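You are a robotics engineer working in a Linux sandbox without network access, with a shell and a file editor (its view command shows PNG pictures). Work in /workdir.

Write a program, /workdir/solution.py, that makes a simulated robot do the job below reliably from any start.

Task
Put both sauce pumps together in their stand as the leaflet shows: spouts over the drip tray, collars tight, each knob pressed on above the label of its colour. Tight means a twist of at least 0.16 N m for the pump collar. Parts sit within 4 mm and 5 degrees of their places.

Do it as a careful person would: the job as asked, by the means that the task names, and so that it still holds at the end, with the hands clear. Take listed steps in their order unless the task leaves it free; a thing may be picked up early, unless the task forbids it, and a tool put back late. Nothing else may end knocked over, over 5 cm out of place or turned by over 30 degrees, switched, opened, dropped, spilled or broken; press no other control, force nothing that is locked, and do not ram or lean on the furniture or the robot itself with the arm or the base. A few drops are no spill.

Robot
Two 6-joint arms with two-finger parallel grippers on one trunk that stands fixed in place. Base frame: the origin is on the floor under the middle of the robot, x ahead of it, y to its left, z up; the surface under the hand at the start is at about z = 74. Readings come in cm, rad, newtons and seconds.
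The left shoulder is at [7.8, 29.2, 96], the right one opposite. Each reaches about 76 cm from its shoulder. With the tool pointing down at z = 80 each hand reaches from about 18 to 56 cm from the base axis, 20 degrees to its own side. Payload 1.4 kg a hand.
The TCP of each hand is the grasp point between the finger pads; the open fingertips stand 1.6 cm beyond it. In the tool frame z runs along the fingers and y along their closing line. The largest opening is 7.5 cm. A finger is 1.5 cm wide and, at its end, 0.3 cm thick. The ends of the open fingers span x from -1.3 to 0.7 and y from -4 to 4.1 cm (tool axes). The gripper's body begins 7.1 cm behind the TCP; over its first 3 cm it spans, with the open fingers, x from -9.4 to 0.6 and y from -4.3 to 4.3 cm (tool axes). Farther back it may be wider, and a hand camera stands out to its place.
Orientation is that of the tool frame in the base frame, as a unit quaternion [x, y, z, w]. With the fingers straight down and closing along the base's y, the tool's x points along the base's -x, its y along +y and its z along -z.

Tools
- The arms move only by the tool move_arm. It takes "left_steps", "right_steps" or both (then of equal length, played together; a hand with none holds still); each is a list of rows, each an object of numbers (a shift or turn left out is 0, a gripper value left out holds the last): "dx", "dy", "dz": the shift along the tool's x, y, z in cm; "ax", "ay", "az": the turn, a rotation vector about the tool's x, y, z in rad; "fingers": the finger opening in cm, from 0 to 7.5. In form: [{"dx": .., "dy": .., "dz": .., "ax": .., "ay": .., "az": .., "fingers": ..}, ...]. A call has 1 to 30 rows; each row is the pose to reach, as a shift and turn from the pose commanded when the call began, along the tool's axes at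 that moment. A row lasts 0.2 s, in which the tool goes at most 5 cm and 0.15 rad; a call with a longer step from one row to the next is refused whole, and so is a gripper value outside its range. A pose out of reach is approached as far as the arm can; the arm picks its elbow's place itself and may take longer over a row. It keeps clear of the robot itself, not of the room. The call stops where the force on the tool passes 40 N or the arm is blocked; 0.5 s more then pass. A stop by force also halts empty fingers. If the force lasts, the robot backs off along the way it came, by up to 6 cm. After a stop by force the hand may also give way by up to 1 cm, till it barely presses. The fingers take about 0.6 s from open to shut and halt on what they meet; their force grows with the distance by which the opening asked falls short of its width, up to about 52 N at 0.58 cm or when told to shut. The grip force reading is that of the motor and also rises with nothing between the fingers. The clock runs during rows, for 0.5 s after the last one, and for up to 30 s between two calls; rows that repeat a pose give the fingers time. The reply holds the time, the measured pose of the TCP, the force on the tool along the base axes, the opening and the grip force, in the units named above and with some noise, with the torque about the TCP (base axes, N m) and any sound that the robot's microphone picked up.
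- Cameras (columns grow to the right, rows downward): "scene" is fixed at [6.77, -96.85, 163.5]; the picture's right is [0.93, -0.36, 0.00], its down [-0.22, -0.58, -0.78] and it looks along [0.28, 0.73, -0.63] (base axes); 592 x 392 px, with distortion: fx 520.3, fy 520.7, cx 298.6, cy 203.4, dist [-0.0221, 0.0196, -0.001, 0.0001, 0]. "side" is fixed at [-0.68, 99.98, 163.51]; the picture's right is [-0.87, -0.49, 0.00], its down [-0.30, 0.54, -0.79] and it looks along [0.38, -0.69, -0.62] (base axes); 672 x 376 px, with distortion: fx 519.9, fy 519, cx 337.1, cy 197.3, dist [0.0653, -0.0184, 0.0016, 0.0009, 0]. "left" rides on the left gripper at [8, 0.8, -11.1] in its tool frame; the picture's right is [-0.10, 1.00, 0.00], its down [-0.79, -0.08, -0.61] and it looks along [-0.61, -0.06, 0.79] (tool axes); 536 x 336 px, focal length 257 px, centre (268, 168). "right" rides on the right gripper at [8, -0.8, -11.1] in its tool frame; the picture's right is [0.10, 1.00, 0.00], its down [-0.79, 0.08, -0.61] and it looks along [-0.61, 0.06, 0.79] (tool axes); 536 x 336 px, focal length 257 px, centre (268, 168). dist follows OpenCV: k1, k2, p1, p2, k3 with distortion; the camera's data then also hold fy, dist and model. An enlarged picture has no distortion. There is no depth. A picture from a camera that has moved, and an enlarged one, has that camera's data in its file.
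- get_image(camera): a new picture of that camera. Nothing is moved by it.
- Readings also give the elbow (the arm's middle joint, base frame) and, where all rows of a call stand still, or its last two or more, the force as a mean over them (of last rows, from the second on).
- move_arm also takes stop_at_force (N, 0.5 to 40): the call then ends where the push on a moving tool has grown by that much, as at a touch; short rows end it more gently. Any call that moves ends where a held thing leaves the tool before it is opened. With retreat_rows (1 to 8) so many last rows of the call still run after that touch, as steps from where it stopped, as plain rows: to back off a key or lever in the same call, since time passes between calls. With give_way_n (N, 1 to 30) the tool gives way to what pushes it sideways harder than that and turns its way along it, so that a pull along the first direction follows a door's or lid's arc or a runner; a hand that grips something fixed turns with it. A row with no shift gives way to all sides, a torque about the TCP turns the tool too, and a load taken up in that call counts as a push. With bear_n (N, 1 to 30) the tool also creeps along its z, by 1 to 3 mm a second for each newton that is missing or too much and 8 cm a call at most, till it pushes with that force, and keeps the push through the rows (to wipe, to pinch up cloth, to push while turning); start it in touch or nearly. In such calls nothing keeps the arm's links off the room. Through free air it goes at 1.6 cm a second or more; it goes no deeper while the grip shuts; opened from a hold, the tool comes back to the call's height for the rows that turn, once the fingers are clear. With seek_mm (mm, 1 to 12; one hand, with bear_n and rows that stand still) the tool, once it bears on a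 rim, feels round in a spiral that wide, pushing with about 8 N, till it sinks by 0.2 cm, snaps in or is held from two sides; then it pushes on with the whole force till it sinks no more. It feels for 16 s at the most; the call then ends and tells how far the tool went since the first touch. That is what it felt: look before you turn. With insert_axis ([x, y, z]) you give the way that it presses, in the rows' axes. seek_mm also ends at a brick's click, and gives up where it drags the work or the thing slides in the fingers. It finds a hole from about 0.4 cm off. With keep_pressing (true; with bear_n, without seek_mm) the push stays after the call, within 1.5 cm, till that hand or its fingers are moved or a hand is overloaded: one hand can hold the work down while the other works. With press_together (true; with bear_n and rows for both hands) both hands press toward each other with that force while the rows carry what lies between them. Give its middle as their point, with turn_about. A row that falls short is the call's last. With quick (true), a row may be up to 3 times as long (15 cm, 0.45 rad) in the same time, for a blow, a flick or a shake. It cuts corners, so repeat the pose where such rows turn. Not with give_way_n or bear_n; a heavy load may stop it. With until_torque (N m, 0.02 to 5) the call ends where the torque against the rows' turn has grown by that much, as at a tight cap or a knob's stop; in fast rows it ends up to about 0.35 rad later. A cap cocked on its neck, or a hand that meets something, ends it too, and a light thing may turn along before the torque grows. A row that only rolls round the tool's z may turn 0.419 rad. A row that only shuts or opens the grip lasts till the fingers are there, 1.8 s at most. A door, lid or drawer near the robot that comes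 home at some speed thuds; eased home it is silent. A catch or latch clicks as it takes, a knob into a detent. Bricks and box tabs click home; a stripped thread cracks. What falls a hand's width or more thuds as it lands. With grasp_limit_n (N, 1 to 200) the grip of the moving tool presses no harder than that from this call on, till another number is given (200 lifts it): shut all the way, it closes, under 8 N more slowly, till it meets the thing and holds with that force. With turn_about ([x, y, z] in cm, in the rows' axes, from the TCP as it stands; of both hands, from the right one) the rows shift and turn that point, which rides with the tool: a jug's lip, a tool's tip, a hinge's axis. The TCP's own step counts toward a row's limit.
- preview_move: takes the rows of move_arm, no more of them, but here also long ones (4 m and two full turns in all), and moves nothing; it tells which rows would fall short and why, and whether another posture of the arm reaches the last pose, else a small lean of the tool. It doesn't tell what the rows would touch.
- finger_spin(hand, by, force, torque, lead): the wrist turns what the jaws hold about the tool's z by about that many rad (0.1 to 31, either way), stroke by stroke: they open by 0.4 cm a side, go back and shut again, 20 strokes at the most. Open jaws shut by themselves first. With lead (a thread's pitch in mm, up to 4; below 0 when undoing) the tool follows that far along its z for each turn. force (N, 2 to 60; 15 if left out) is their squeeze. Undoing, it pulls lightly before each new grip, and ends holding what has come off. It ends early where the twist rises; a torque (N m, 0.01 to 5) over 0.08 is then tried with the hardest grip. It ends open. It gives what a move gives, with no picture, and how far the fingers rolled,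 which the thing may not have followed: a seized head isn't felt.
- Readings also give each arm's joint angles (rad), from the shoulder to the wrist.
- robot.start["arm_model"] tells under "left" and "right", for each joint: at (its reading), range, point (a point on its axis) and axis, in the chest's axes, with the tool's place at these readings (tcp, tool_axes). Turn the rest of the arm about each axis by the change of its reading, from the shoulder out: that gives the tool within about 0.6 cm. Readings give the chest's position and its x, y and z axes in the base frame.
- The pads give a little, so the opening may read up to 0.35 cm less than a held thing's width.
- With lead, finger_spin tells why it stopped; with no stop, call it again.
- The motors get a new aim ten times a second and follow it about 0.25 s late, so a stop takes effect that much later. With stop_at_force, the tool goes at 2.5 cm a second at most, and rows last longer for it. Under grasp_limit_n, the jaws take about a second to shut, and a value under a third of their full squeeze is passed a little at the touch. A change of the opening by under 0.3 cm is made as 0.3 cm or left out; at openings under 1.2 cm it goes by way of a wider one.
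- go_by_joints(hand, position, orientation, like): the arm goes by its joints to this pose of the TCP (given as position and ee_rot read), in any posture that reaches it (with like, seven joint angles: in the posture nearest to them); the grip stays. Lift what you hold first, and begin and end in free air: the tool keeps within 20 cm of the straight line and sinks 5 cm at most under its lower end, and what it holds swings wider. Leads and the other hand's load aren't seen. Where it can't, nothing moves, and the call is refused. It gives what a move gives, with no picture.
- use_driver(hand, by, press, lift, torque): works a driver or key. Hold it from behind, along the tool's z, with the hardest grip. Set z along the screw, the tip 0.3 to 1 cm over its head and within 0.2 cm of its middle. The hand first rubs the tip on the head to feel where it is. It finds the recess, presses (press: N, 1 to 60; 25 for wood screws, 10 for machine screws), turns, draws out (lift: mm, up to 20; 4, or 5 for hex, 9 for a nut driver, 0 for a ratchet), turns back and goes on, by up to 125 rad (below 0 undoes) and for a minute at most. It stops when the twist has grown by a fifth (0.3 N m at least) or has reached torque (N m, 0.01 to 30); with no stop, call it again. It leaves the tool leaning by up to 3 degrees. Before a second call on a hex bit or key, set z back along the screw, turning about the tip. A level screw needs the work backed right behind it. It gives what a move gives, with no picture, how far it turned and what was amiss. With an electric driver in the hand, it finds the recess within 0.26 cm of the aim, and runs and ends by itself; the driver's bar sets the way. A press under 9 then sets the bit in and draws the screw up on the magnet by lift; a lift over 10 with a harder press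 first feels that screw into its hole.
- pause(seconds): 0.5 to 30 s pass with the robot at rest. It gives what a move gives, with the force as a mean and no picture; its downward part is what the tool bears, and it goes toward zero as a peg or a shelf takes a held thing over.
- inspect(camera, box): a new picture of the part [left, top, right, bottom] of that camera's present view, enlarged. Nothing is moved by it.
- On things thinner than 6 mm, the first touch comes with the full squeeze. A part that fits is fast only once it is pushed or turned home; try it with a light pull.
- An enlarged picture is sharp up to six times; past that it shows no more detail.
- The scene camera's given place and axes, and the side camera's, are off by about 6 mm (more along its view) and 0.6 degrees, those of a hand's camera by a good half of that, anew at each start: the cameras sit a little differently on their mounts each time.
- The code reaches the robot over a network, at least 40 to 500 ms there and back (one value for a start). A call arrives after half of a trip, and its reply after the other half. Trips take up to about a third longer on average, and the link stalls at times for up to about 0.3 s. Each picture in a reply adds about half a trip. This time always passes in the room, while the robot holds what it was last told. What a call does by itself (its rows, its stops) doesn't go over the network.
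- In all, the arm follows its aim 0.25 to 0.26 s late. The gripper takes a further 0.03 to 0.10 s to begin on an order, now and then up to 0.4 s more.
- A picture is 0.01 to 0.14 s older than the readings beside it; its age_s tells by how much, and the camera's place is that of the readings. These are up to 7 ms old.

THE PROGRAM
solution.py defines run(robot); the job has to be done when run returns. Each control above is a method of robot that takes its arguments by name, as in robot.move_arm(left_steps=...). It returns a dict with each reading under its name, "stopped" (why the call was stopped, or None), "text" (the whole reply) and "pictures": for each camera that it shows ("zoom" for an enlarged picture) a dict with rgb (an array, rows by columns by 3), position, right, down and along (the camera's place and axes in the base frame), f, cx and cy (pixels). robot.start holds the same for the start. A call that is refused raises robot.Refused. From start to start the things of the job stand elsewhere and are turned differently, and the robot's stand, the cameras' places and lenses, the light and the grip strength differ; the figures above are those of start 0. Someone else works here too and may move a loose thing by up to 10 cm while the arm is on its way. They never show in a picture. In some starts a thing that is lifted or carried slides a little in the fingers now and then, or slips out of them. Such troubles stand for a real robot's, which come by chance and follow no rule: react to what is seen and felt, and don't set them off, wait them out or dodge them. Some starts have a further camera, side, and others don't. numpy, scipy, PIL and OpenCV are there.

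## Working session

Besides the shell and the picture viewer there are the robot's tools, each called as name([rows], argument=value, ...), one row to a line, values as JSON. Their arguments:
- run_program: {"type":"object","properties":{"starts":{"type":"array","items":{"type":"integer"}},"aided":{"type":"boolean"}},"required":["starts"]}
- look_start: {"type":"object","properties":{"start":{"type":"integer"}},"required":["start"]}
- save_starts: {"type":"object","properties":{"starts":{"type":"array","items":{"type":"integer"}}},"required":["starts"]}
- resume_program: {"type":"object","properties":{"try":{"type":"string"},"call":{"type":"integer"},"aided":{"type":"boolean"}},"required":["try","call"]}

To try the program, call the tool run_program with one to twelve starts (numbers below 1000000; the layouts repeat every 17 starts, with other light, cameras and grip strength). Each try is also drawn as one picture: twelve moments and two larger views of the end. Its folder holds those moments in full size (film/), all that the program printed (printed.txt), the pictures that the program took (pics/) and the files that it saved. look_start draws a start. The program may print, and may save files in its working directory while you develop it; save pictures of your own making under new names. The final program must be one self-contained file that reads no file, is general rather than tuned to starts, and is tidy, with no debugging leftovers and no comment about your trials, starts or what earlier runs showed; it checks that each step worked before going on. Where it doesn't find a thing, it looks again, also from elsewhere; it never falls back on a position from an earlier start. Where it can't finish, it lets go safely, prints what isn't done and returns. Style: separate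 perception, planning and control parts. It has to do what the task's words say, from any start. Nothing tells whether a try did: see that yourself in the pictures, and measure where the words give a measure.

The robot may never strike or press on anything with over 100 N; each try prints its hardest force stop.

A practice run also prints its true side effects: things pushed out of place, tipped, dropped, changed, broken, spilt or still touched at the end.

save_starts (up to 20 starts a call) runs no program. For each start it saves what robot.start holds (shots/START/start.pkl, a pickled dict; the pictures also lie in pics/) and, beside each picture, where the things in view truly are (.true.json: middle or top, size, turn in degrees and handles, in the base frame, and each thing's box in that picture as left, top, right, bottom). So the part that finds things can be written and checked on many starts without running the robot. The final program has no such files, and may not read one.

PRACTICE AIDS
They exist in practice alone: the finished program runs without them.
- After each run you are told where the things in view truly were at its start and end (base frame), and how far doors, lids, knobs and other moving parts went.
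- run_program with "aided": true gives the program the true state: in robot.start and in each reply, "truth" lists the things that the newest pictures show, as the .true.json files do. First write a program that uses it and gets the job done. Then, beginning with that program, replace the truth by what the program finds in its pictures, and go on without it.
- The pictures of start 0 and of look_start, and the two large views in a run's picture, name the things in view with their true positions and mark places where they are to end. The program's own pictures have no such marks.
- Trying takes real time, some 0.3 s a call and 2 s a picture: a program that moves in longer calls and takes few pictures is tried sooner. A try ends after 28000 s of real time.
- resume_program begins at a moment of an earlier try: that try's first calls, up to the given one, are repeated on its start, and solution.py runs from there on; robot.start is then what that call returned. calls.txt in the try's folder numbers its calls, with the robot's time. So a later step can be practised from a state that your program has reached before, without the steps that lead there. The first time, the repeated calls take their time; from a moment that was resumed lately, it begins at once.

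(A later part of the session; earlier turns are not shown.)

```bash
mkdir -p /workdir/src /workdir/dev; cd /workdir
cat > src/a_geometry.py <<'EOF'
import math

import cv2
import numpy as np
from scipy.optimize import least_squares
from scipy.spatial.transform import Rotation


# ---------------------------------------------------------------- geometry (cm, rad)

UP = np.array([0.0, 0.0, 1.0])


def unit(v):
    v = np.asarray(v, float)
    return v / np.maximum(np.linalg.norm(v, axis=-1, keepdims=True), 1e-12)


def wrap(angle, period=2 * math.pi):
    return (angle + period / 2) % period - period / 2


def rot(vector):
    return cv2.Rodrigues(np.asarray(vector, float))[0]


def rotvec(matrix):
    return Rotation.from_matrix(matrix[:3, :3]).as_rotvec()


def pose(position=(0, 0, 0), rotation=None):
    T = np.eye(4)
    T[:3, 3] = position
    if rotation is not None:
        T[:3, :3] = rotation
    return T


def flat_pose(x, y, z, yaw=0.0):
    return pose((x, y, z), rot((0, 0, yaw)))


def inverse(T):
    return pose(-T[:3, :3].T @ T[:3, 3], T[:3, :3].T)


def apply(T, points):
    return np.asarray(points, float) @ T[:3, :3].T + T[:3, 3]


def shifted(T, shift):
    return pose(T[:3, 3] + shift, T[:3, :3])


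def yaw_of(T):
    return math.atan2(T[1, 0] - T[0, 1], T[0, 0] + T[1, 1])


def tilt_of(T):
    return math.acos(min(1.0, max(-1.0, T[2, 2])))


def blend(A, B, s):
    turn = rotvec(B[:3, :3] @ A[:3, :3].T)
    return pose(A[:3, 3] + s * (B[:3, 3] - A[:3, 3]), rot(s * turn) @ A[:3, :3])


def gap(A, B):
    """Distance and angle between two poses."""
    return (float(np.linalg.norm(A[:3, 3] - B[:3, 3])),
            float(np.linalg.norm(rotvec(A[:3, :3].T @ B[:3, :3]))))


def tool_rotation(heading, pitch):
    """Jaws level, fingers leaning from straight down by pitch towards heading."""
    c, s = math.cos(pitch), math.sin(pitch)
    return rot((0, 0, heading)) @ np.array([[-c, 0, s], [0, 1, 0], [-s, 0, -c]])


class Kinematics:
    """Forward and inverse kinematics of one arm, from the robot's own arm model."""

    MOVING = [0, 1, 3, 4, 5, 6]

    def __init__(self, model, chest_position, chest_axes):
        chest = pose(chest_position, np.array(chest_axes, float).T)
        pick = lambda key: np.array(model[key], float)[self.MOVING]
        self.at, self.range = pick("at"), pick("range")
        self.points = apply(chest, pick("point"))
        self.axes = unit(pick("axis") @ chest[:3, :3].T)
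        u, _, vt = np.linalg.svd(np.array(model["tool_axes"], float).T)
        self.tool = chest @ pose(model["tcp"], u @ vt)
        self.base = self.points[0]
        p, a = self.points, self.axes
        along = np.linalg.lstsq(np.stack([a[4], -a[5]], 1), p[5] - p[4], rcond=None)[0]
        self.wrist = p[4] + along[0] * a[4]
        self.wrist_in_tool = apply(inverse(self.tool), self.wrist)
        radial = np.cross(a[1], UP)
        self.heading = math.atan2(radial[1], radial[0])
        plane = lambda v: complex(v @ radial, v[2])
        self.shoulder = plane(p[1] - p[0])
        self.upper, self.fore = plane(p[2] - p[1]), plane(p[3] - p[2])
        self.stub, self.swing = plane(self.wrist - p[3]), plane(a[4])

    def frames(self, q):
        """How each link has moved from the model's posture."""
        T, out = np.eye(4), []
        for point, axis, angle in zip(self.points, self.axes, np.asarray(q) - self.at):
            R = rot(axis * angle)
            T = T @ pose(point - R @ point, R)
            out.append(T)
        return out

    def forward(self, q):
        return self.frames(q)[-1] @ self.tool

    def joints_in_space(self, q):
        frames = self.frames(q)
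        points = np.array([apply(F, p) for F, p in zip(frames, self.points)])
        axes = np.array([F[:3, :3] @ a for F, a in zip(frames, self.axes)])
        return points, axes, frames[-1] @ self.tool

    def jacobian(self, q):
        points, axes, T = self.joints_in_space(q)
        return np.vstack([np.cross(axes, T[:3, 3] - points).T, axes.T])

    def inverse(self, T):
        """Joint angles (elbow up) for a tool pose, or None beyond the arm's length; ranges are not checked."""
        a = self.axes
        wrist = apply(T, self.wrist_in_tool) - self.base
        heading = math.atan2(wrist[1], wrist[0])
        R = rot((0, 0, self.heading - heading)) @ T[:3, :3] @ self.tool[:3, :3].T
        radial = np.cross(a[1], UP)
        roll_axis = R @ a[5]
        side = np.sign(np.cross(a[1], a[5]) @ a[4])
        swing = unit(np.cross(a[1], roll_axis)) * side
        lean = np.angle(complex(swing @ radial, swing[2]) / self.swing)
        goal = complex(math.hypot(wrist[0], wrist[1]), wrist[2]) - self.shoulder - self.stub * np.exp(1j * lean)
        l1, l2, d = abs(self.upper), abs(self.fore), abs(goal)
        if not abs(l1 - l2) < d < l1 + l2:
            return None
        upper = np.angle(goal) + math.acos((l1 * l1 + d * d - l2 * l2) / (2 * l1 * d))
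        fore = np.angle(goal - l1 * np.exp(1j * upper))
        turns = -np.array([upper - np.angle(self.upper), fore - np.angle(self.fore), lean])
        R = rot(-a[1] * turns[2]) @ R
        about = lambda axis, u, v: math.atan2(np.cross(u, v) @ axis, u @ v - (u @ axis) * (v @ axis))
        q5 = about(a[4], a[5], R @ a[5])
        q6 = about(a[5], a[4], rot(-a[4] * q5) @ R @ a[4])
        change = [(heading - self.heading) * np.sign(a[0, 2]), turns[0], turns[1] - turns[0],
                  turns[2] - turns[1], q5, q6]
        middle = self.range.mean(1)
        return middle + wrap(self.at + change - middle)

    def margin(self, q):
        """The smallest distance of a joint from the end of its range."""
        if q is None:
            return -1.0
        return float(np.minimum(q - self.range[:, 0], self.range[:, 1] - q).min())
EOF
cat > dev/t_kin.py <<'EOF'
import sys,pickle; sys.path.insert(0,'/workdir/src')
from a_geometry import *
import time
s=pickle.load(open('/workdir/shots/0/start.pkl','rb'))
for h in ('left','right'):
    K=Kinematics(s['arm_model'][h],s['chest position'],s['chest axes'])
    print(K.wrist_in_tool,abs(K.upper),abs(K.fore),K.stub,K.shoulder, K.range)
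    rng=np.random.default_rng(0); E=[]
    t=time.time()
    for i in range(300):
        q=K.at+rng.uniform(-.6,.6,6)
        T=K.forward(q); q2=K.inverse(T)
        E.append(np.abs(q-q2).max())
    print(np.percentile(E,[50,90,100]),(time.time()-t)/300)
    print(K.forward([0.007, 0.251, 1.466, 1.431, 1.573, 0.005])[:3,3])
for z in (76,82,86,90,95):
  row=[]
  for p in (0,10,20,30,40,50,60,70):
    ok=[r for r in np.arange(10,80,.5) if K.margin(K.inverse(pose((6+r,-30,z),tool_rotation(0,np.radians(p)))))>0.05]
    row.append(f'p{p}:{min(ok)}-{max(ok)}' if ok else f'p{p}:-')
  print(z,row)
EOF
python3 dev/t_kin.py
```

```text
[-4.39941990e+00  2.67496370e-03 -1.66352549e+01] 26.400517011643263 25.222578515252785 (0.060236117498761343-7.396329856772681j) (1.995415614495456+4.090000000000003j) [[-2.58309  3.01942]
 [-1.53589  2.05949]
 [ 0.03491  3.05433]
 [-1.53589  1.53589]
 [ 0.03491  3.10669]
 [-2.05949  2.05949]]
[4.69303536e-05 7.33828862e-05 3.14215600e+00] 0.00020240068435668944
[35.11084587 29.79878779 99.91517222]
[-4.39622281e+00 -1.22859760e-03 -1.66269970e+01] 26.40191848819175 25.225474620036984 (0.05400651338798805-7.401224049064723j) (2.0032466882734403+4.090000000000003j) [[-2.58309  3.01942]
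 [-1.53589  2.05949]
 [ 0.03491  3.05433]
 [-1.53589  1.53589]
 [ 0.03491  3.10669]
 [-2.05949  2.05949]]
[6.54477477e-05 1.06234822e-04 1.78727537e-04] 0.0001956661542256673
[ 35.11128289 -29.81713179  99.91818429]
76 ['p0:10.0-49.0', 'p10:11.0-53.0', 'p20:15.0-57.5', 'p30:19.5-61.5', 'p40:24.0-65.5', 'p50:27.5-69.0', 'p60:32.5-72.0', 'p70:42.5-74.0']
82 ['p0:10.0-48.0', 'p10:10.0-52.0', 'p20:10.0-56.5', 'p30:14.0-61.0', 'p40:21.0-65.0', 'p50:26.5-68.5', 'p60:30.5-72.0', 'p70:34.5-74.5']
86 ['p0:10.0-46.5', 'p10:10.0-51.0', 'p20:10.0-55.5', 'p30:10.0-60.0', 'p40:11.5-64.0', 'p50:22.0-68.0', 'p60:28.5-71.5', 'p70:33.0-74.5']
90 ['p0:10.0-44.5', 'p10:10.0-50.0', 'p20:10.0-54.0', 'p30:10.0-58.5', 'p40:10.0-63.0', 'p50:14.5-67.5', 'p60:18.5-71.0', 'p70:30.5-74.0']
95 ['p0:10.0-40.5', 'p10:10.0-47.0', 'p20:10.0-52.0', 'p30:10.0-56.5', 'p40:10.0-61.5', 'p50:11.5-66.0', 'p60:16.5-70.0', 'p70:20.5-73.0']
```

```bash
cd /workdir; cat > dev/ex.py <<'EOF'
import sys,pickle,time; sys.path.insert(0,'/workdir/src')
from a_geometry import *
np.set_printoptions(precision=2,suppress=True,linewidth=200)
class XArm:
    def __init__(s,robot,h):
        s.robot,s.h=robot,h; st=robot.start
        s.K=Kinematics(st['arm_model'][h],st['chest position'],st['chest axes']) if 'arm_model' in st else None
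        s.read(st); s.cmd=s.T.copy()
    def read(s,r):
        s.r=r; s.T=pose(r[s.h+'_position'],Rotation.from_quat(r[s.h+'_ee_rot']).as_matrix())
        s.q=np.array(r[s.h+'_joint angles'])[Kinematics.MOVING]; s.F=np.array(r[s.h+'_wrist_force'])
    def rows(s,Ts,fingers=None,**k):
        rows=[]
        for T in Ts:
            D=inverse(s.cmd)@T; v=rotvec(D)
            row=dict(zip(('dx','dy','dz','ax','ay','az'),map(float,[*D[:3,3],*v])))
            if fingers is not None: row['fingers']=fingers
            rows.append(row)
        r=s.robot.move_arm(**{s.h+'_steps':rows},**k); s.read(r); s.cmd=Ts[-1].copy()
        if r['stopped']: print('STOP',r['stopped']); s.cmd=s.T.copy()
        return r
    def line(s,T,step=3.0,hold=0,**k):
        d,a=gap(s.cmd,T); n=max(1,math.ceil(max(d/step,a/(0.04*step))))
        Ts=[blend(s.cmd,T,(i+1)/n) for i in range(n)]+[T]*hold
        for i in range(0,len(Ts),30): r=s.rows(Ts[i:i+30],**k)
        return r
    def joints(s,T):
        r=s.robot.go_by_joints(hand=s.h,position=[float(x) for x in T[:3,3]],orientation=[float(x) for x in Rotation.from_matrix(T[:3,:3]).as_quat()])
        s.read(r); s.cmd=T.copy(); return r
def TP(x,y,z,h=0,p=0): return pose((x,y,z),tool_rotation(np.radians(h),np.radians(p)))
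EOF
cat > solution.py <<'EOF'
import sys; sys.path.insert(0,'/workdir/dev')
from ex import *
def run(robot):
    A=XArm(robot,'right')
    A.line(TP(45,-25,100,0,30))
    q0=A.K.inverse(A.cmd)
    print('lag',(q0-A.q)*1000)
    for j in range(6):
        out=[]
        for d in [60,63,66,69,72,69,66,60,54,48,42,36,30,27,24,0]:
            q=q0.copy(); q[j]+=d/1000
            A.rows([A.K.forward(q)])
            out.append(round((A.q[j]-q0[j])*1000))
        print(j,out,'lag',(q0-A.q)*1000)
    for T in [TP(55,-25,95,0,40),TP(65,-25,95,0,60),TP(55,-25,95,0,40),TP(35,-25,95,0,0),TP(35,-25,85,0,0),TP(35,-25,95,0,0)]:
        A.line(T); a=(A.K.inverse(T)-A.q)*1000
        A.read(robot.pause(seconds=1)); print(a,(A.K.inverse(T)-A.q)*1000,A.T[:3,3]-T[:3,3],A.r['right_mean force'])
EOF
```

```text
(no output)
```

run_program(starts=[0])

```text
start 0: the program ran to its end; ended at 114 s after 109 calls; force stops 0; side effects: none; picture: runs/004_start0/film.png
truly, at the start (base frame, cm): sauce jar middle [51.1, 17.2, 78.0], turned -96.0 degrees; pump lid middle [58.8, 34.0, 76.8], turned -5.0 degrees; pump barrel middle [38.3, 44.0, 79.0], turned -165.0 degrees; pump plunger middle [40.5, 31.2, 81.1], turned -90.0 degrees; sauce jar middle [50.1, -18.0, 78.0], turned -85.0 degrees; pump lid middle [69.8, -31.9, 76.8], turned 120.0 degrees; pump barrel middle [33.7, 26.4, 79.0], turned -94.0 degrees; pump plunger middle [40.5, 20.2, 81.1], turned -90.0 degrees; drip tray middle [35.2, 4.0, 74.9], turned -96.0 degrees; pump collar middle [39.3, -21.9, 75.4], turned 99.0 degrees; red pump knob middle [40.6, -28.7, 75.5], turned -77.0 degrees; pump collar middle [34.8, -14.4, 75.4], turned 107.0 degrees; yellow pump knob middle [32.8, -31.2, 75.5],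 turned -146.0 degrees
truly, at the end (base frame, cm): sauce jar middle [51.1, 17.2, 78.0], turned -96.0 degrees; pump lid middle [58.8, 34.0, 76.8], turned -5.0 degrees; pump barrel middle [38.3, 44.0, 79.0], turned -165.0 degrees; pump plunger middle [40.5, 31.2, 81.1], turned -90.0 degrees; sauce jar middle [50.1, -18.0, 78.0], turned -85.0 degrees; pump lid middle [69.8, -31.9, 76.8], turned 120.0 degrees; pump barrel middle [33.7, 26.4, 79.0], turned -94.0 degrees; pump plunger middle [40.5, 20.2, 81.1], turned -90.0 degrees; drip tray middle [35.2, 4.0, 74.9], turned -96.0 degrees; pump collar middle [39.3, -21.9, 75.4], turned 99.0 degrees; red pump knob middle [40.6, -28.7, 75.5], turned -77.0 degrees; pump collar middle [34.8, -14.4, 75.4], turned 107.0 degrees; yellow pump knob middle [32.8, -31.2, 75.5], turned -146.0 degrees
lag [-10.87 -14.62  10.89 -14.92  -8.28  -8.  ]
0 [58, 60, 62, 64, 67, 67, 65, 62, 60, 55, 48, 41, 36, 32, 29, 6] lag [ -5.87 -10.62   5.89  -7.92  -3.28  -1.  ]
1 [44, 44, 55, 55, 65, 65, 65, 65, 64, 62, 55, 46, 44, 43, 37, 13] lag [ -2.87 -12.62   1.89  -3.92  -1.28  -1.  ]
2 [52, 62, 62, 64, 73, 73, 73, 67, 64, 52, 48, 45, 36, 36, 31, 10] lag [ -2.87  -3.62 -10.11  -2.92  -1.28  -1.  ]
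3 [48, 57, 57, 57, 66, 67, 67, 67, 66, 57, 53, 53, 43, 38, 34, 10] lag [-2.87 -2.62 -3.11 -9.92  0.72 -1.  ]
4 [48, 52, 62, 62, 62, 62, 64, 60, 60, 57, 43, 45, 34, 36, 36, 10] lag [ -3.87  -2.62  -1.11  -2.92 -10.28   1.  ]
5 [51, 58, 58, 63, 63, 63, 63, 63, 58, 55, 51, 41, 37, 32, 32, 4] lag [-0.87 -2.62 -1.11  1.08 -1.28 -4.  ]
[ -7.48  23.59 -23.75 -13.    -0.43  -4.3 ] [ -7.48  22.59 -18.75 -13.    -0.43  -4.3 ] [-0.74  0.29  0.19] [-5.06, -0.22, -0.89]
[ -8.45  12.19 -11.61 -15.86   3.1   -7.63] [ -8.45  12.19 -11.61 -15.86   3.1   -7.63] [-0.54  0.52 -0.08] [-6.09, -0.29, -0.3]
[  0.52 -14.41   6.25  13.    -5.43   2.7 ] [  0.52 -14.41   4.25  13.    -5.43   2.7 ] [ 0.4  -0.06 -0.31] [5.1, 0.25, 0.33]
[12.8  -8.43  1.35 11.52 -7.19 10.77] [12.8  -8.43  1.35  9.52 -7.19 10.77] [ 0.34 -0.47 -0.22] [4.54, -0.02, 0.76]
[ 5.8   9.64 10.24 -5.43 -7.19  3.77] [ 5.8   9.64  8.24 -5.43 -7.19  5.77] [ 0.31 -0.25  0.44] [0.45, -0.53, 1.62]
[  7.8   -8.43 -17.65  11.52  -7.19   5.77] [  5.8   -6.43 -17.65   8.52  -7.19   5.77] [-0.22 -0.33 -0.58] [0.1, -0.37, -1.98]
```

```bash
cd /workdir; d=$(ls -d runs/*|tail -1); cat $d/printed.txt | cut -c1-420
```

```text
lag [-10.87 -14.62  10.89 -14.92  -8.28  -8.  ]
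0 [58, 60, 62, 64, 67, 67, 65, 62, 60, 55, 48, 41, 36, 32, 29, 6] lag [ -5.87 -10.62   5.89  -7.92  -3.28  -1.  ]
1 [44, 44, 55, 55, 65, 65, 65, 65, 64, 62, 55, 46, 44, 43, 37, 13] lag [ -2.87 -12.62   1.89  -3.92  -1.28  -1.  ]
2 [52, 62, 62, 64, 73, 73, 73, 67, 64, 52, 48, 45, 36, 36, 31, 10] lag [ -2.87  -3.62 -10.11  -2.92  -1.28  -1.  ]
3 [48, 57, 57, 57, 66, 67, 67, 67, 66, 57, 53, 53, 43, 38, 34, 10] lag [-2.87 -2.62 -3.11 -9.92  0.72 -1.  ]
4 [48, 52, 62, 62, 62, 62, 64, 60, 60, 57, 43, 45, 34, 36, 36, 10] lag [ -3.87  -2.62  -1.11  -2.92 -10.28   1.  ]
5 [51, 58, 58, 63, 63, 63, 63, 63, 58, 55, 51, 41, 37, 32, 32, 4] lag [-0.87 -2.62 -1.11  1.08 -1.28 -4.  ]
[ -7.48  23.59 -23.75 -13.    -0.43  -4.3 ] [ -7.48  22.59 -18.75 -13.    -0.43  -4.3 ] [-0.74  0.29  0.19] [-5.06, -0.22, -0.89]
[ -8.45  12.19 -11.61 -15.86   3.1   -7.63] [ -8.45  12.19 -11.61 -15.86   3.1   -7.63] [-0.54  0.52 -0.08] [-6.09, -0.29, -0.3]
[  0.52 -14.41   6.25  13.    -5.43   2.7 ] [  0.52 -14.41   4.25  13.    -5.43   2.7 ] [ 0.4  -0.06 -0.31] [5.1, 0.25, 0.33]
[12.8  -8.43  1.35 11.52 -7.19 10.77] [12.8  -8.43  1.35  9.52 -7.19 10.77] [ 0.34 -0.47 -0.22] [4.54, -0.02, 0.76]
[ 5.8   9.64 10.24 -5.43 -7.19  3.77] [ 5.8   9.64  8.24 -5.43 -7.19  5.77] [ 0.31 -0.25  0.44] [0.45, -0.53, 1.62]
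[  7.8   -8.43 -17.65  11.52  -7.19   5.77] [  5.8   -6.43 -17.65   8.52  -7.19   5.77] [-0.22 -0.33 -0.58] [0.1, -0.37, -1.98]
```

```bash
cd /workdir; cat >> dev/ex.py <<'EOF'
def proj(pic,P):
    v=np.asarray(P,float)-pic['position']; z=v@pic['along']
    return np.stack([pic['cx']+pic['f']*(v@pic['right'])/z,pic['cy']+pic.get('fy',pic['f'])*(v@pic['down'])/z],-1)
LOG=[]
def snap(robot,cam,tag='',arm=None,at=None,rad=None):
    r=robot.get_image(camera=cam); p=r['pictures'][cam]
    if at is not None:
        H,W=p['rgb'].shape[:2]; c=proj(p,at); s=p['f']*rad/((np.array(at)-p['position'])@p['along'])
        box=[max(0,c[0]-s*W/H),max(0,c[1]-s),min(W,c[0]+s*W/H),min(H,c[1]+s)]
        r=robot.inspect(camera=cam,box=[float(b) for b in box]); p=r['pictures']['zoom']
    LOG.append(dict(tag=tag,cam=cam,pic=p,truth=r.get('truth'),r=None if arm is None else {k:v for k,v in arm.r.items() if k not in('pictures','text')},cmd=None if arm is None else arm.cmd))
    cv2.imwrite(f'{tag}.png',p['rgb'][...,::-1])
    return p
def dump(): pickle.dump(LOG,open('log.pkl','wb'))
EOF
cat > dev/mont.py <<'EOF'
import sys,cv2,numpy as np
def mont(files,out,cols=3,w=None):
    ims=[cv2.imread(f) if isinstance(f,str) else f for f in files]
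    if w: ims=[cv2.resize(i,(w,int(i.shape[0]*w/i.shape[1])),interpolation=cv2.INTER_AREA if w<i.shape[1] else cv2.INTER_CUBIC) for i in ims]
    H=max(i.shape[0] for i in ims);W=max(i.shape[1] for i in ims);n=len(ims);cols=min(cols,n)
    M=np.zeros((H*((n+cols-1)//cols),W*cols,3),np.uint8)
    for k,i in enumerate(ims):
        i=i.copy()
        if isinstance(files[k],str): cv2.putText(i,files[k].split('/')[-1][:-4],(4,14),0,.45,(0,255,0),1)
        M[k//cols*H:k//cols*H+i.shape[0],k%cols*W:k%cols*W+i.shape[1]]=i
    cv2.imwrite(out,M)
if __name__=='__main__':
    mont(sys.argv[3:],'/tmp/m.png',int(sys.argv[1]),int(sys.argv[2]))
EOF
cat > solution.py <<'EOF'
import sys; sys.path.insert(0,'/workdir/dev')
from ex import *
def run(robot):
    R=XArm(robot,'right'); L=XArm(robot,'left')
    L.line(TP(30,40,102,0,0))
    R.line(TP(48,-5,102,10,25))
    snap(robot,'right','leaf0',R)
    R.line(TP(50,-12,108,10,35))
    p=snap(robot,'right','leaf1',R)
    for i,y in enumerate((16,8,0,-8,-16)):
        snap(robot,'right',f'leafz{i}',R,(72,y,86),9)
    snap(robot,'scene','grip0',R,R.T[:3,3]+[-8,0,5],16)
    snap(robot,'side','grip1',R,R.T[:3,3]+[-8,0,5],16)
    R.line(TP(45,-20,92,0,10))
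    snap(robot,'right','collar0',R,(39.3,-21.9,75.4),3)
    snap(robot,'right','knob0',R,(40.6,-28.7,75.5),3)
    snap(robot,'right','jar0',R,(50.1,-18,78),8)
    R.line(TP(45,0,92,0,10))
    snap(robot,'right','stand0',R)
    snap(robot,'right','tray0',R,(35.2,4,75),7)
    R.line(TP(60,-32,88,0,35))
    snap(robot,'right','lid0',R,(69.8,-31.9,76.8),7)
    L.line(TP(38,44,94,0,10))
    snap(robot,'left','barrel0',L,(38.3,44,80),6)
    snap(robot,'left','barrel1',L,(38.3,44,84),2.2)
    snap(robot,'left','plunger0',L,(40.5,31.2,81),8)
    L.line(TP(56,34,88,0,20))
    snap(robot,'left','lid1',L,(58.8,34,76.8),7)
    dump()
EOF
```

```text
(no output)
```

run_program(starts=[0], aided=true)

```text
start 0: the program crashed; ended at 15 s after 22 calls; force stops 0; side effects: none; picture: runs/005_start0/film.png
truly, at the start (base frame, cm): sauce jar middle [51.1, 17.2, 78.0], turned -96.0 degrees; pump lid middle [58.8, 34.0, 76.8], turned -5.0 degrees; pump barrel middle [38.3, 44.0, 79.0], turned -165.0 degrees; pump plunger middle [40.5, 31.2, 81.1], turned -90.0 degrees; sauce jar middle [50.1, -18.0, 78.0], turned -85.0 degrees; pump lid middle [69.8, -31.9, 76.8], turned 120.0 degrees; pump barrel middle [33.7, 26.4, 79.0], turned -94.0 degrees; pump plunger middle [40.5, 20.2, 81.1], turned -90.0 degrees; drip tray middle [35.2, 4.0, 74.9], turned -96.0 degrees; pump collar middle [39.3, -21.9, 75.4], turned 99.0 degrees; red pump knob middle [40.6, -28.7, 75.5], turned -77.0 degrees; pump collar middle [34.8, -14.4, 75.4], turned 107.0 degrees; yellow pump knob middle [32.8, -31.2, 75.5], turned -146.0 degrees
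truly, at the end (base frame, cm): sauce jar middle [51.1, 17.2, 78.0], turned -96.0 degrees; pump lid middle [58.8, 34.0, 76.8], turned -5.0 degrees; pump barrel middle [38.3, 44.0, 79.0], turned -165.0 degrees; pump plunger middle [40.5, 31.2, 81.1], turned -90.0 degrees; sauce jar middle [50.1, -18.0, 78.0], turned -85.0 degrees; pump lid middle [69.8, -31.9, 76.8], turned 120.0 degrees; pump barrel middle [33.7, 26.4, 79.0], turned -94.0 degrees; pump plunger middle [40.5, 20.2, 81.1], turned -90.0 degrees; drip tray middle [35.2, 4.0, 74.9], turned -96.0 degrees; pump collar middle [39.3, -21.9, 75.4], turned 99.0 degrees; red pump knob middle [40.6, -28.7, 75.5], turned -77.0 degrees; pump collar middle [34.8, -14.4, 75.4], turned 107.0 degrees; yellow pump knob middle [32.8, -31.2, 75.5], turned -146.0 degrees; herb dip pot middle [49.5, 47.5, 75.1], turned -80.0 degrees; pizza box lid flap middle [46.5, 58.9, 74.1], turned to 0.0 degrees (shut 90.0, open 0.0); sauce pump leaflet middle [78.7, -0.2, 87.3], turned -84.0 degrees
truly, parts that move: pizza box lid flap turns from 90 (shut) to 0 (open) degrees: 0 at the start, 0 to 0 on the way, 0 at the end; pizza box right lid wing turns from 90 (shut) to 0 (open) degrees: 0 at the start, 0 to 0 on the way, 0 at the end
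Traceback (most recent call last):
  File "solution.py", line 15, in run
    snap(robot,'right','collar0',R,(39.3,-21.9,75.4),3)
    ~~~~^^^^^^^^^^^^^^^^^^^^^^^^^^^^^^^^^^^^^^^^^^^^^^^
  File "/workdir/dev/ex.py", line 40, in snap
    r=robot.inspect(camera=cam,box=[float(b) for b in box]); p=r['pictures']['zoom']
Refused: -7.3381891954939675 is not a number from 0 to 336
```

```bash
cd /workdir; d=$(ls -d runs/*|tail -1); cat $d/printed.txt | cut -c1-420; python3 dev/mont.py 3 0 $d/leaf*.png $d/grip*.png; cp /tmp/m.png /tmp/m1.png;  python3 dev/mont.py 3 0 $d/{collar,knob,jar,stand,tray,lid,barrel,plunger}*.png
```

```text
Traceback (most recent call last):
  File "solution.py", line 15, in run
    snap(robot,'right','collar0',R,(39.3,-21.9,75.4),3)
    ~~~~^^^^^^^^^^^^^^^^^^^^^^^^^^^^^^^^^^^^^^^^^^^^^^^
  File "/workdir/dev/ex.py", line 40, in snap
    r=robot.inspect(camera=cam,box=[float(b) for b in box]); p=r['pictures']['zoom']
Refused: -7.3381891954939675 is not a number from 0 to 336[ WARN:0@0.006] global loadsave.cpp:275 findDecoder imread_('runs/005_start0/collar*.png'): can't open/read file: check file path/integrity
[ WARN:0@0.006] global loadsave.cpp:275 findDecoder imread_('runs/005_start0/knob*.png'): can't open/read file: check file path/integrity
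[ WARN:0@0.006] global loadsave.cpp:275 findDecoder imread_('runs/005_start0/jar*.png'): can't open/read file: check file path/integrity
[ WARN:0@0.006] global loadsave.cpp:275 findDecoder imread_('runs/005_start0/stand*.png'): can't open/read file: check file path/integrity
[ WARN:0@0.006] global loadsave.cpp:275 findDecoder imread_('runs/005_start0/tray*.png'): can't open/read file: check file path/integrity
[ WARN:0@0.006] global loadsave.cpp:275 findDecoder imread_('runs/005_start0/lid*.png'): can't open/read file: check file path/integrity
[ WARN:0@0.006] global loadsave.cpp:275 findDecoder imread_('runs/005_start0/barrel*.png'): can't open/read file: check file path/integrity
[ WARN:0@0.006] global loadsave.cpp:275 findDecoder imread_('runs/005_start0/plunger*.png'): can't open/read file: check file path/integrity
Traceback (most recent call last):
  File "/workdir/dev/mont.py", line 13, in <module>
    mont(sys.argv[3:],'/tmp/m.png',int(sys.argv[1]),int(sys.argv[2]))
    ~~~~^^^^^^^^^^^^^^^^^^^^^^^^^^^^^^^^^^^^^^^^^^^^^^^^^^^^^^^^^^^^^
  File "/workdir/dev/mont.py", line 5, in mont
    H=max(i.shape[0] for i in ims);W=max(i.shape[1] for i in ims);n=len(ims);cols=min(cols,n)
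  File "/workdir/dev/mont.py", line 5, in <genexpr>
    H=max(i.shape[0] for i in ims);W=max(i.shape[1] for i in ims);n=len(ims);cols=min(cols,n)
          ^^^^^^^
AttributeError: 'NoneType' object has no attribute 'shape'
```

View /tmp/m1.png

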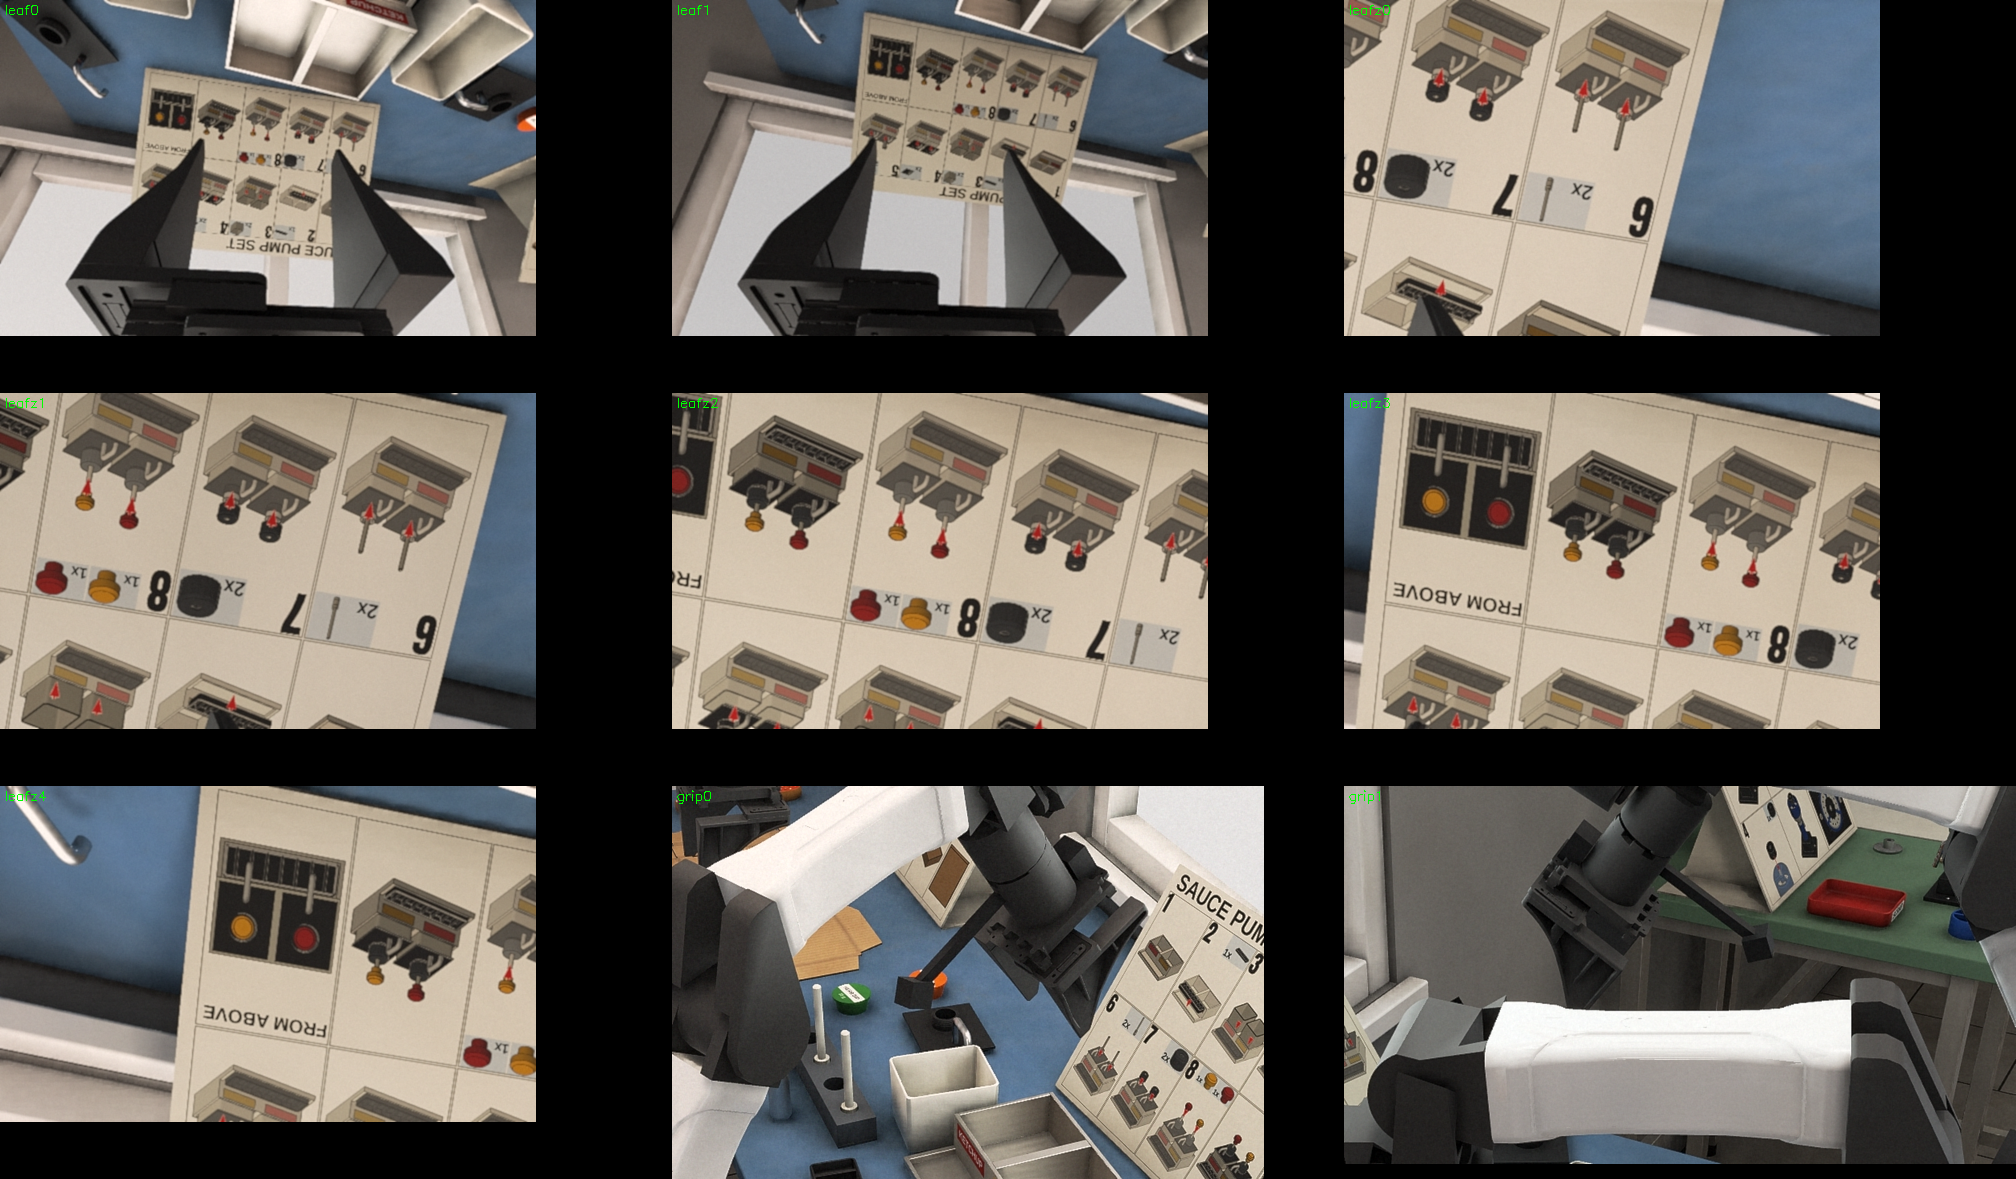

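View /tmp/m.png

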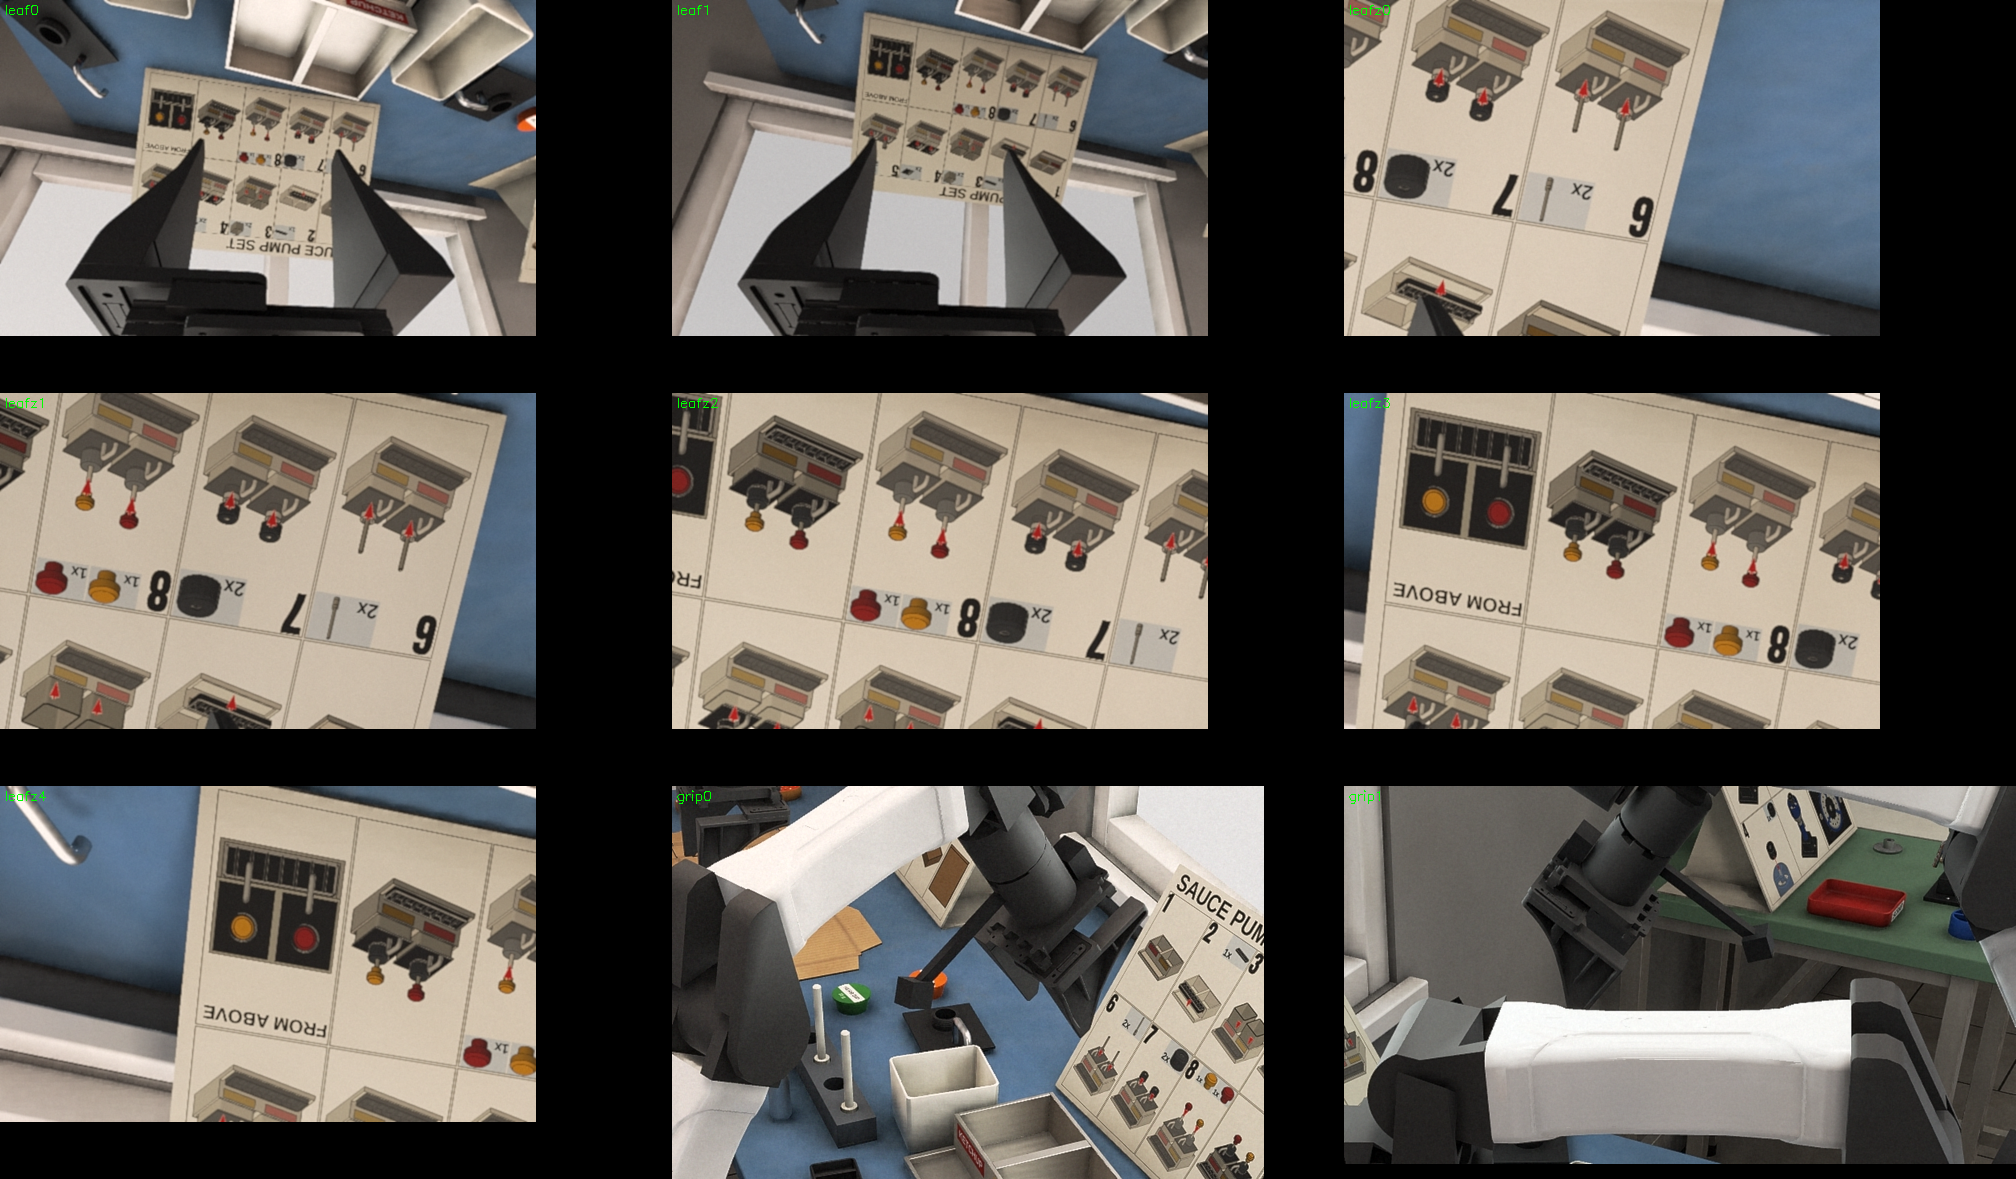

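```bash
cd /workdir; cat >> dev/ex.py <<'EOF'
def LOOK(hand,target,dist,h,p,off=20):
    """tool pose whose camera sees target at dist, off degrees from tool z"""
    R=tool_rotation(np.radians(h),np.radians(p)); cam=np.array([8,0.8 if hand=='left' else -0.8,-11.1])
    o=np.radians(off); t=cam+dist*np.array([-np.sin(o),0,np.cos(o)])
    return pose(np.array(target)-R@t,R)
EOF
cat > solution.py <<'EOF'
import sys; sys.path.insert(0,'/workdir/dev')
from ex import *
def run(robot):
    R=XArm(robot,'right'); L=XArm(robot,'left')
    def see(A,tag,at,dist,h,p,rad,off=24):
        T=LOOK(A.h,at,dist,h,p,off)
        if A.K.margin(A.K.inverse(T))<0.02: print('unreach',tag); return
        up=max(A.cmd[2,3],T[2,3],93)
        A.line(shifted(A.cmd,[0,0,up-A.cmd[2,3]])); A.line(shifted(T,[0,0,up-T[2,3]])); A.line(T,hold=1)
        snap(robot,A.h,tag,A,at,rad)
    L.line(TP(30,40,102,0,0))
    see(R,'collar0',(39.3,-21.9,75.4),20,0,0,3)
    see(R,'collar1',(34.8,-14.4,75.4),20,0,-15,3)
    see(R,'knob0',(40.6,-28.7,75.5),19,0,35,3)
    see(R,'jar0',(50.1,-18,78),25,0,0,7)
    see(R,'stand0',(53,0,76),30,20,0,9)
    see(R,'tray0',(35.2,4,75),22,0,0,7)
    see(R,'lid0',(69.8,-31.9,76.8),22,0,30,6)
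    R.line(TP(30,-35,102,0,0))
    see(L,'barrel0',(38.3,44,80),24,0,20,6)
    see(L,'barrel1',(38.3,44,84),19,0,-15,2.2)
    see(L,'plunger0',(40.5,31.2,81),26,0,25,8)
    see(L,'plunger1',(40.5,31.2,78),26,0,-10,3)
    see(L,'lid1',(58.8,34,76.8),22,0,5,6)
    dump()
EOF
```

```text
(no output)
```

run_program(starts=[0], aided=true)

```text
start 0: the program ran to its end; ended at 63 s after 52 calls; force stops 0; side effects: none; picture: runs/006_start0/film.png
truly, at the start (base frame, cm): sauce jar middle [51.1, 17.2, 78.0], turned -96.0 degrees; pump lid middle [58.8, 34.0, 76.8], turned -5.0 degrees; pump barrel middle [38.3, 44.0, 79.0], turned -165.0 degrees; pump plunger middle [40.5, 31.2, 81.1], turned -90.0 degrees; sauce jar middle [50.1, -18.0, 78.0], turned -85.0 degrees; pump lid middle [69.8, -31.9, 76.8], turned 120.0 degrees; pump barrel middle [33.7, 26.4, 79.0], turned -94.0 degrees; pump plunger middle [40.5, 20.2, 81.1], turned -90.0 degrees; drip tray middle [35.2, 4.0, 74.9], turned -96.0 degrees; pump collar middle [39.3, -21.9, 75.4], turned 99.0 degrees; red pump knob middle [40.6, -28.7, 75.5], turned -77.0 degrees; pump collar middle [34.8, -14.4, 75.4], turned 107.0 degrees; yellow pump knob middle [32.8, -31.2, 75.5], turned -146.0 degrees
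truly, at the end (base frame, cm): sauce jar middle [51.1, 17.2, 78.0], turned -96.0 degrees; pump lid middle [58.8, 34.0, 76.8], turned -5.0 degrees; pump barrel middle [38.3, 44.0, 79.0], turned -165.0 degrees; pump plunger middle [40.5, 31.2, 81.1], turned -90.0 degrees; sauce jar middle [50.1, -18.0, 78.0], turned -85.0 degrees; pump lid middle [69.8, -31.9, 76.8], turned 120.0 degrees; pump barrel middle [33.7, 26.4, 79.0], turned -94.0 degrees; pump plunger middle [40.5, 20.2, 81.1], turned -90.0 degrees; drip tray middle [35.2, 4.0, 74.9], turned -96.0 degrees; pump collar middle [39.3, -21.9, 75.4], turned 99.0 degrees; red pump knob middle [40.6, -28.7, 75.5], turned -77.0 degrees; pump collar middle [34.8, -14.4, 75.4], turned 107.0 degrees; yellow pump knob middle [32.8, -31.2, 75.5], turned -146.0 degrees; herb dip pot middle [49.5, 47.5, 75.1], turned -80.0 degrees; chilli dip pot middle [60.5, 47.5, 75.1], turned -105.0 degrees; pizza box lid flap middle [46.5, 58.9, 74.1], turned to 0.0 degrees (shut 90.0, open 0.0)
truly, parts that move: pizza box lid flap turns from 90 (shut) to 0 (open) degrees: 0 at the start, 0 to 0 on the way, 0 at the end; pizza box right lid wing turns from 90 (shut) to 0 (open) degrees: 0 at the start, 0 to 0 on the way, 0 at the end
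unreach stand0
unreach lid1
```

```bash
cd /workdir; d=$(ls -d runs/*|tail -1); cat $d/printed.txt | cut -c1-420;  python3 dev/mont.py 3 0 $d/{collar,knob,jar,stand,tray,lid,barrel,plunger}*.png
```

```text
unreach stand0
unreach lid1[ WARN:0@0.022] global loadsave.cpp:275 findDecoder imread_('runs/006_start0/stand*.png'): can't open/read file: check file path/integrity
Traceback (most recent call last):
  File "/workdir/dev/mont.py", line 13, in <module>
    mont(sys.argv[3:],'/tmp/m.png',int(sys.argv[1]),int(sys.argv[2]))
    ~~~~^^^^^^^^^^^^^^^^^^^^^^^^^^^^^^^^^^^^^^^^^^^^^^^^^^^^^^^^^^^^^
  File "/workdir/dev/mont.py", line 5, in mont
    H=max(i.shape[0] for i in ims);W=max(i.shape[1] for i in ims);n=len(ims);cols=min(cols,n)
  File "/workdir/dev/mont.py", line 5, in <genexpr>
    H=max(i.shape[0] for i in ims);W=max(i.shape[1] for i in ims);n=len(ims);cols=min(cols,n)
          ^^^^^^^
AttributeError: 'NoneType' object has no attribute 'shape'
```

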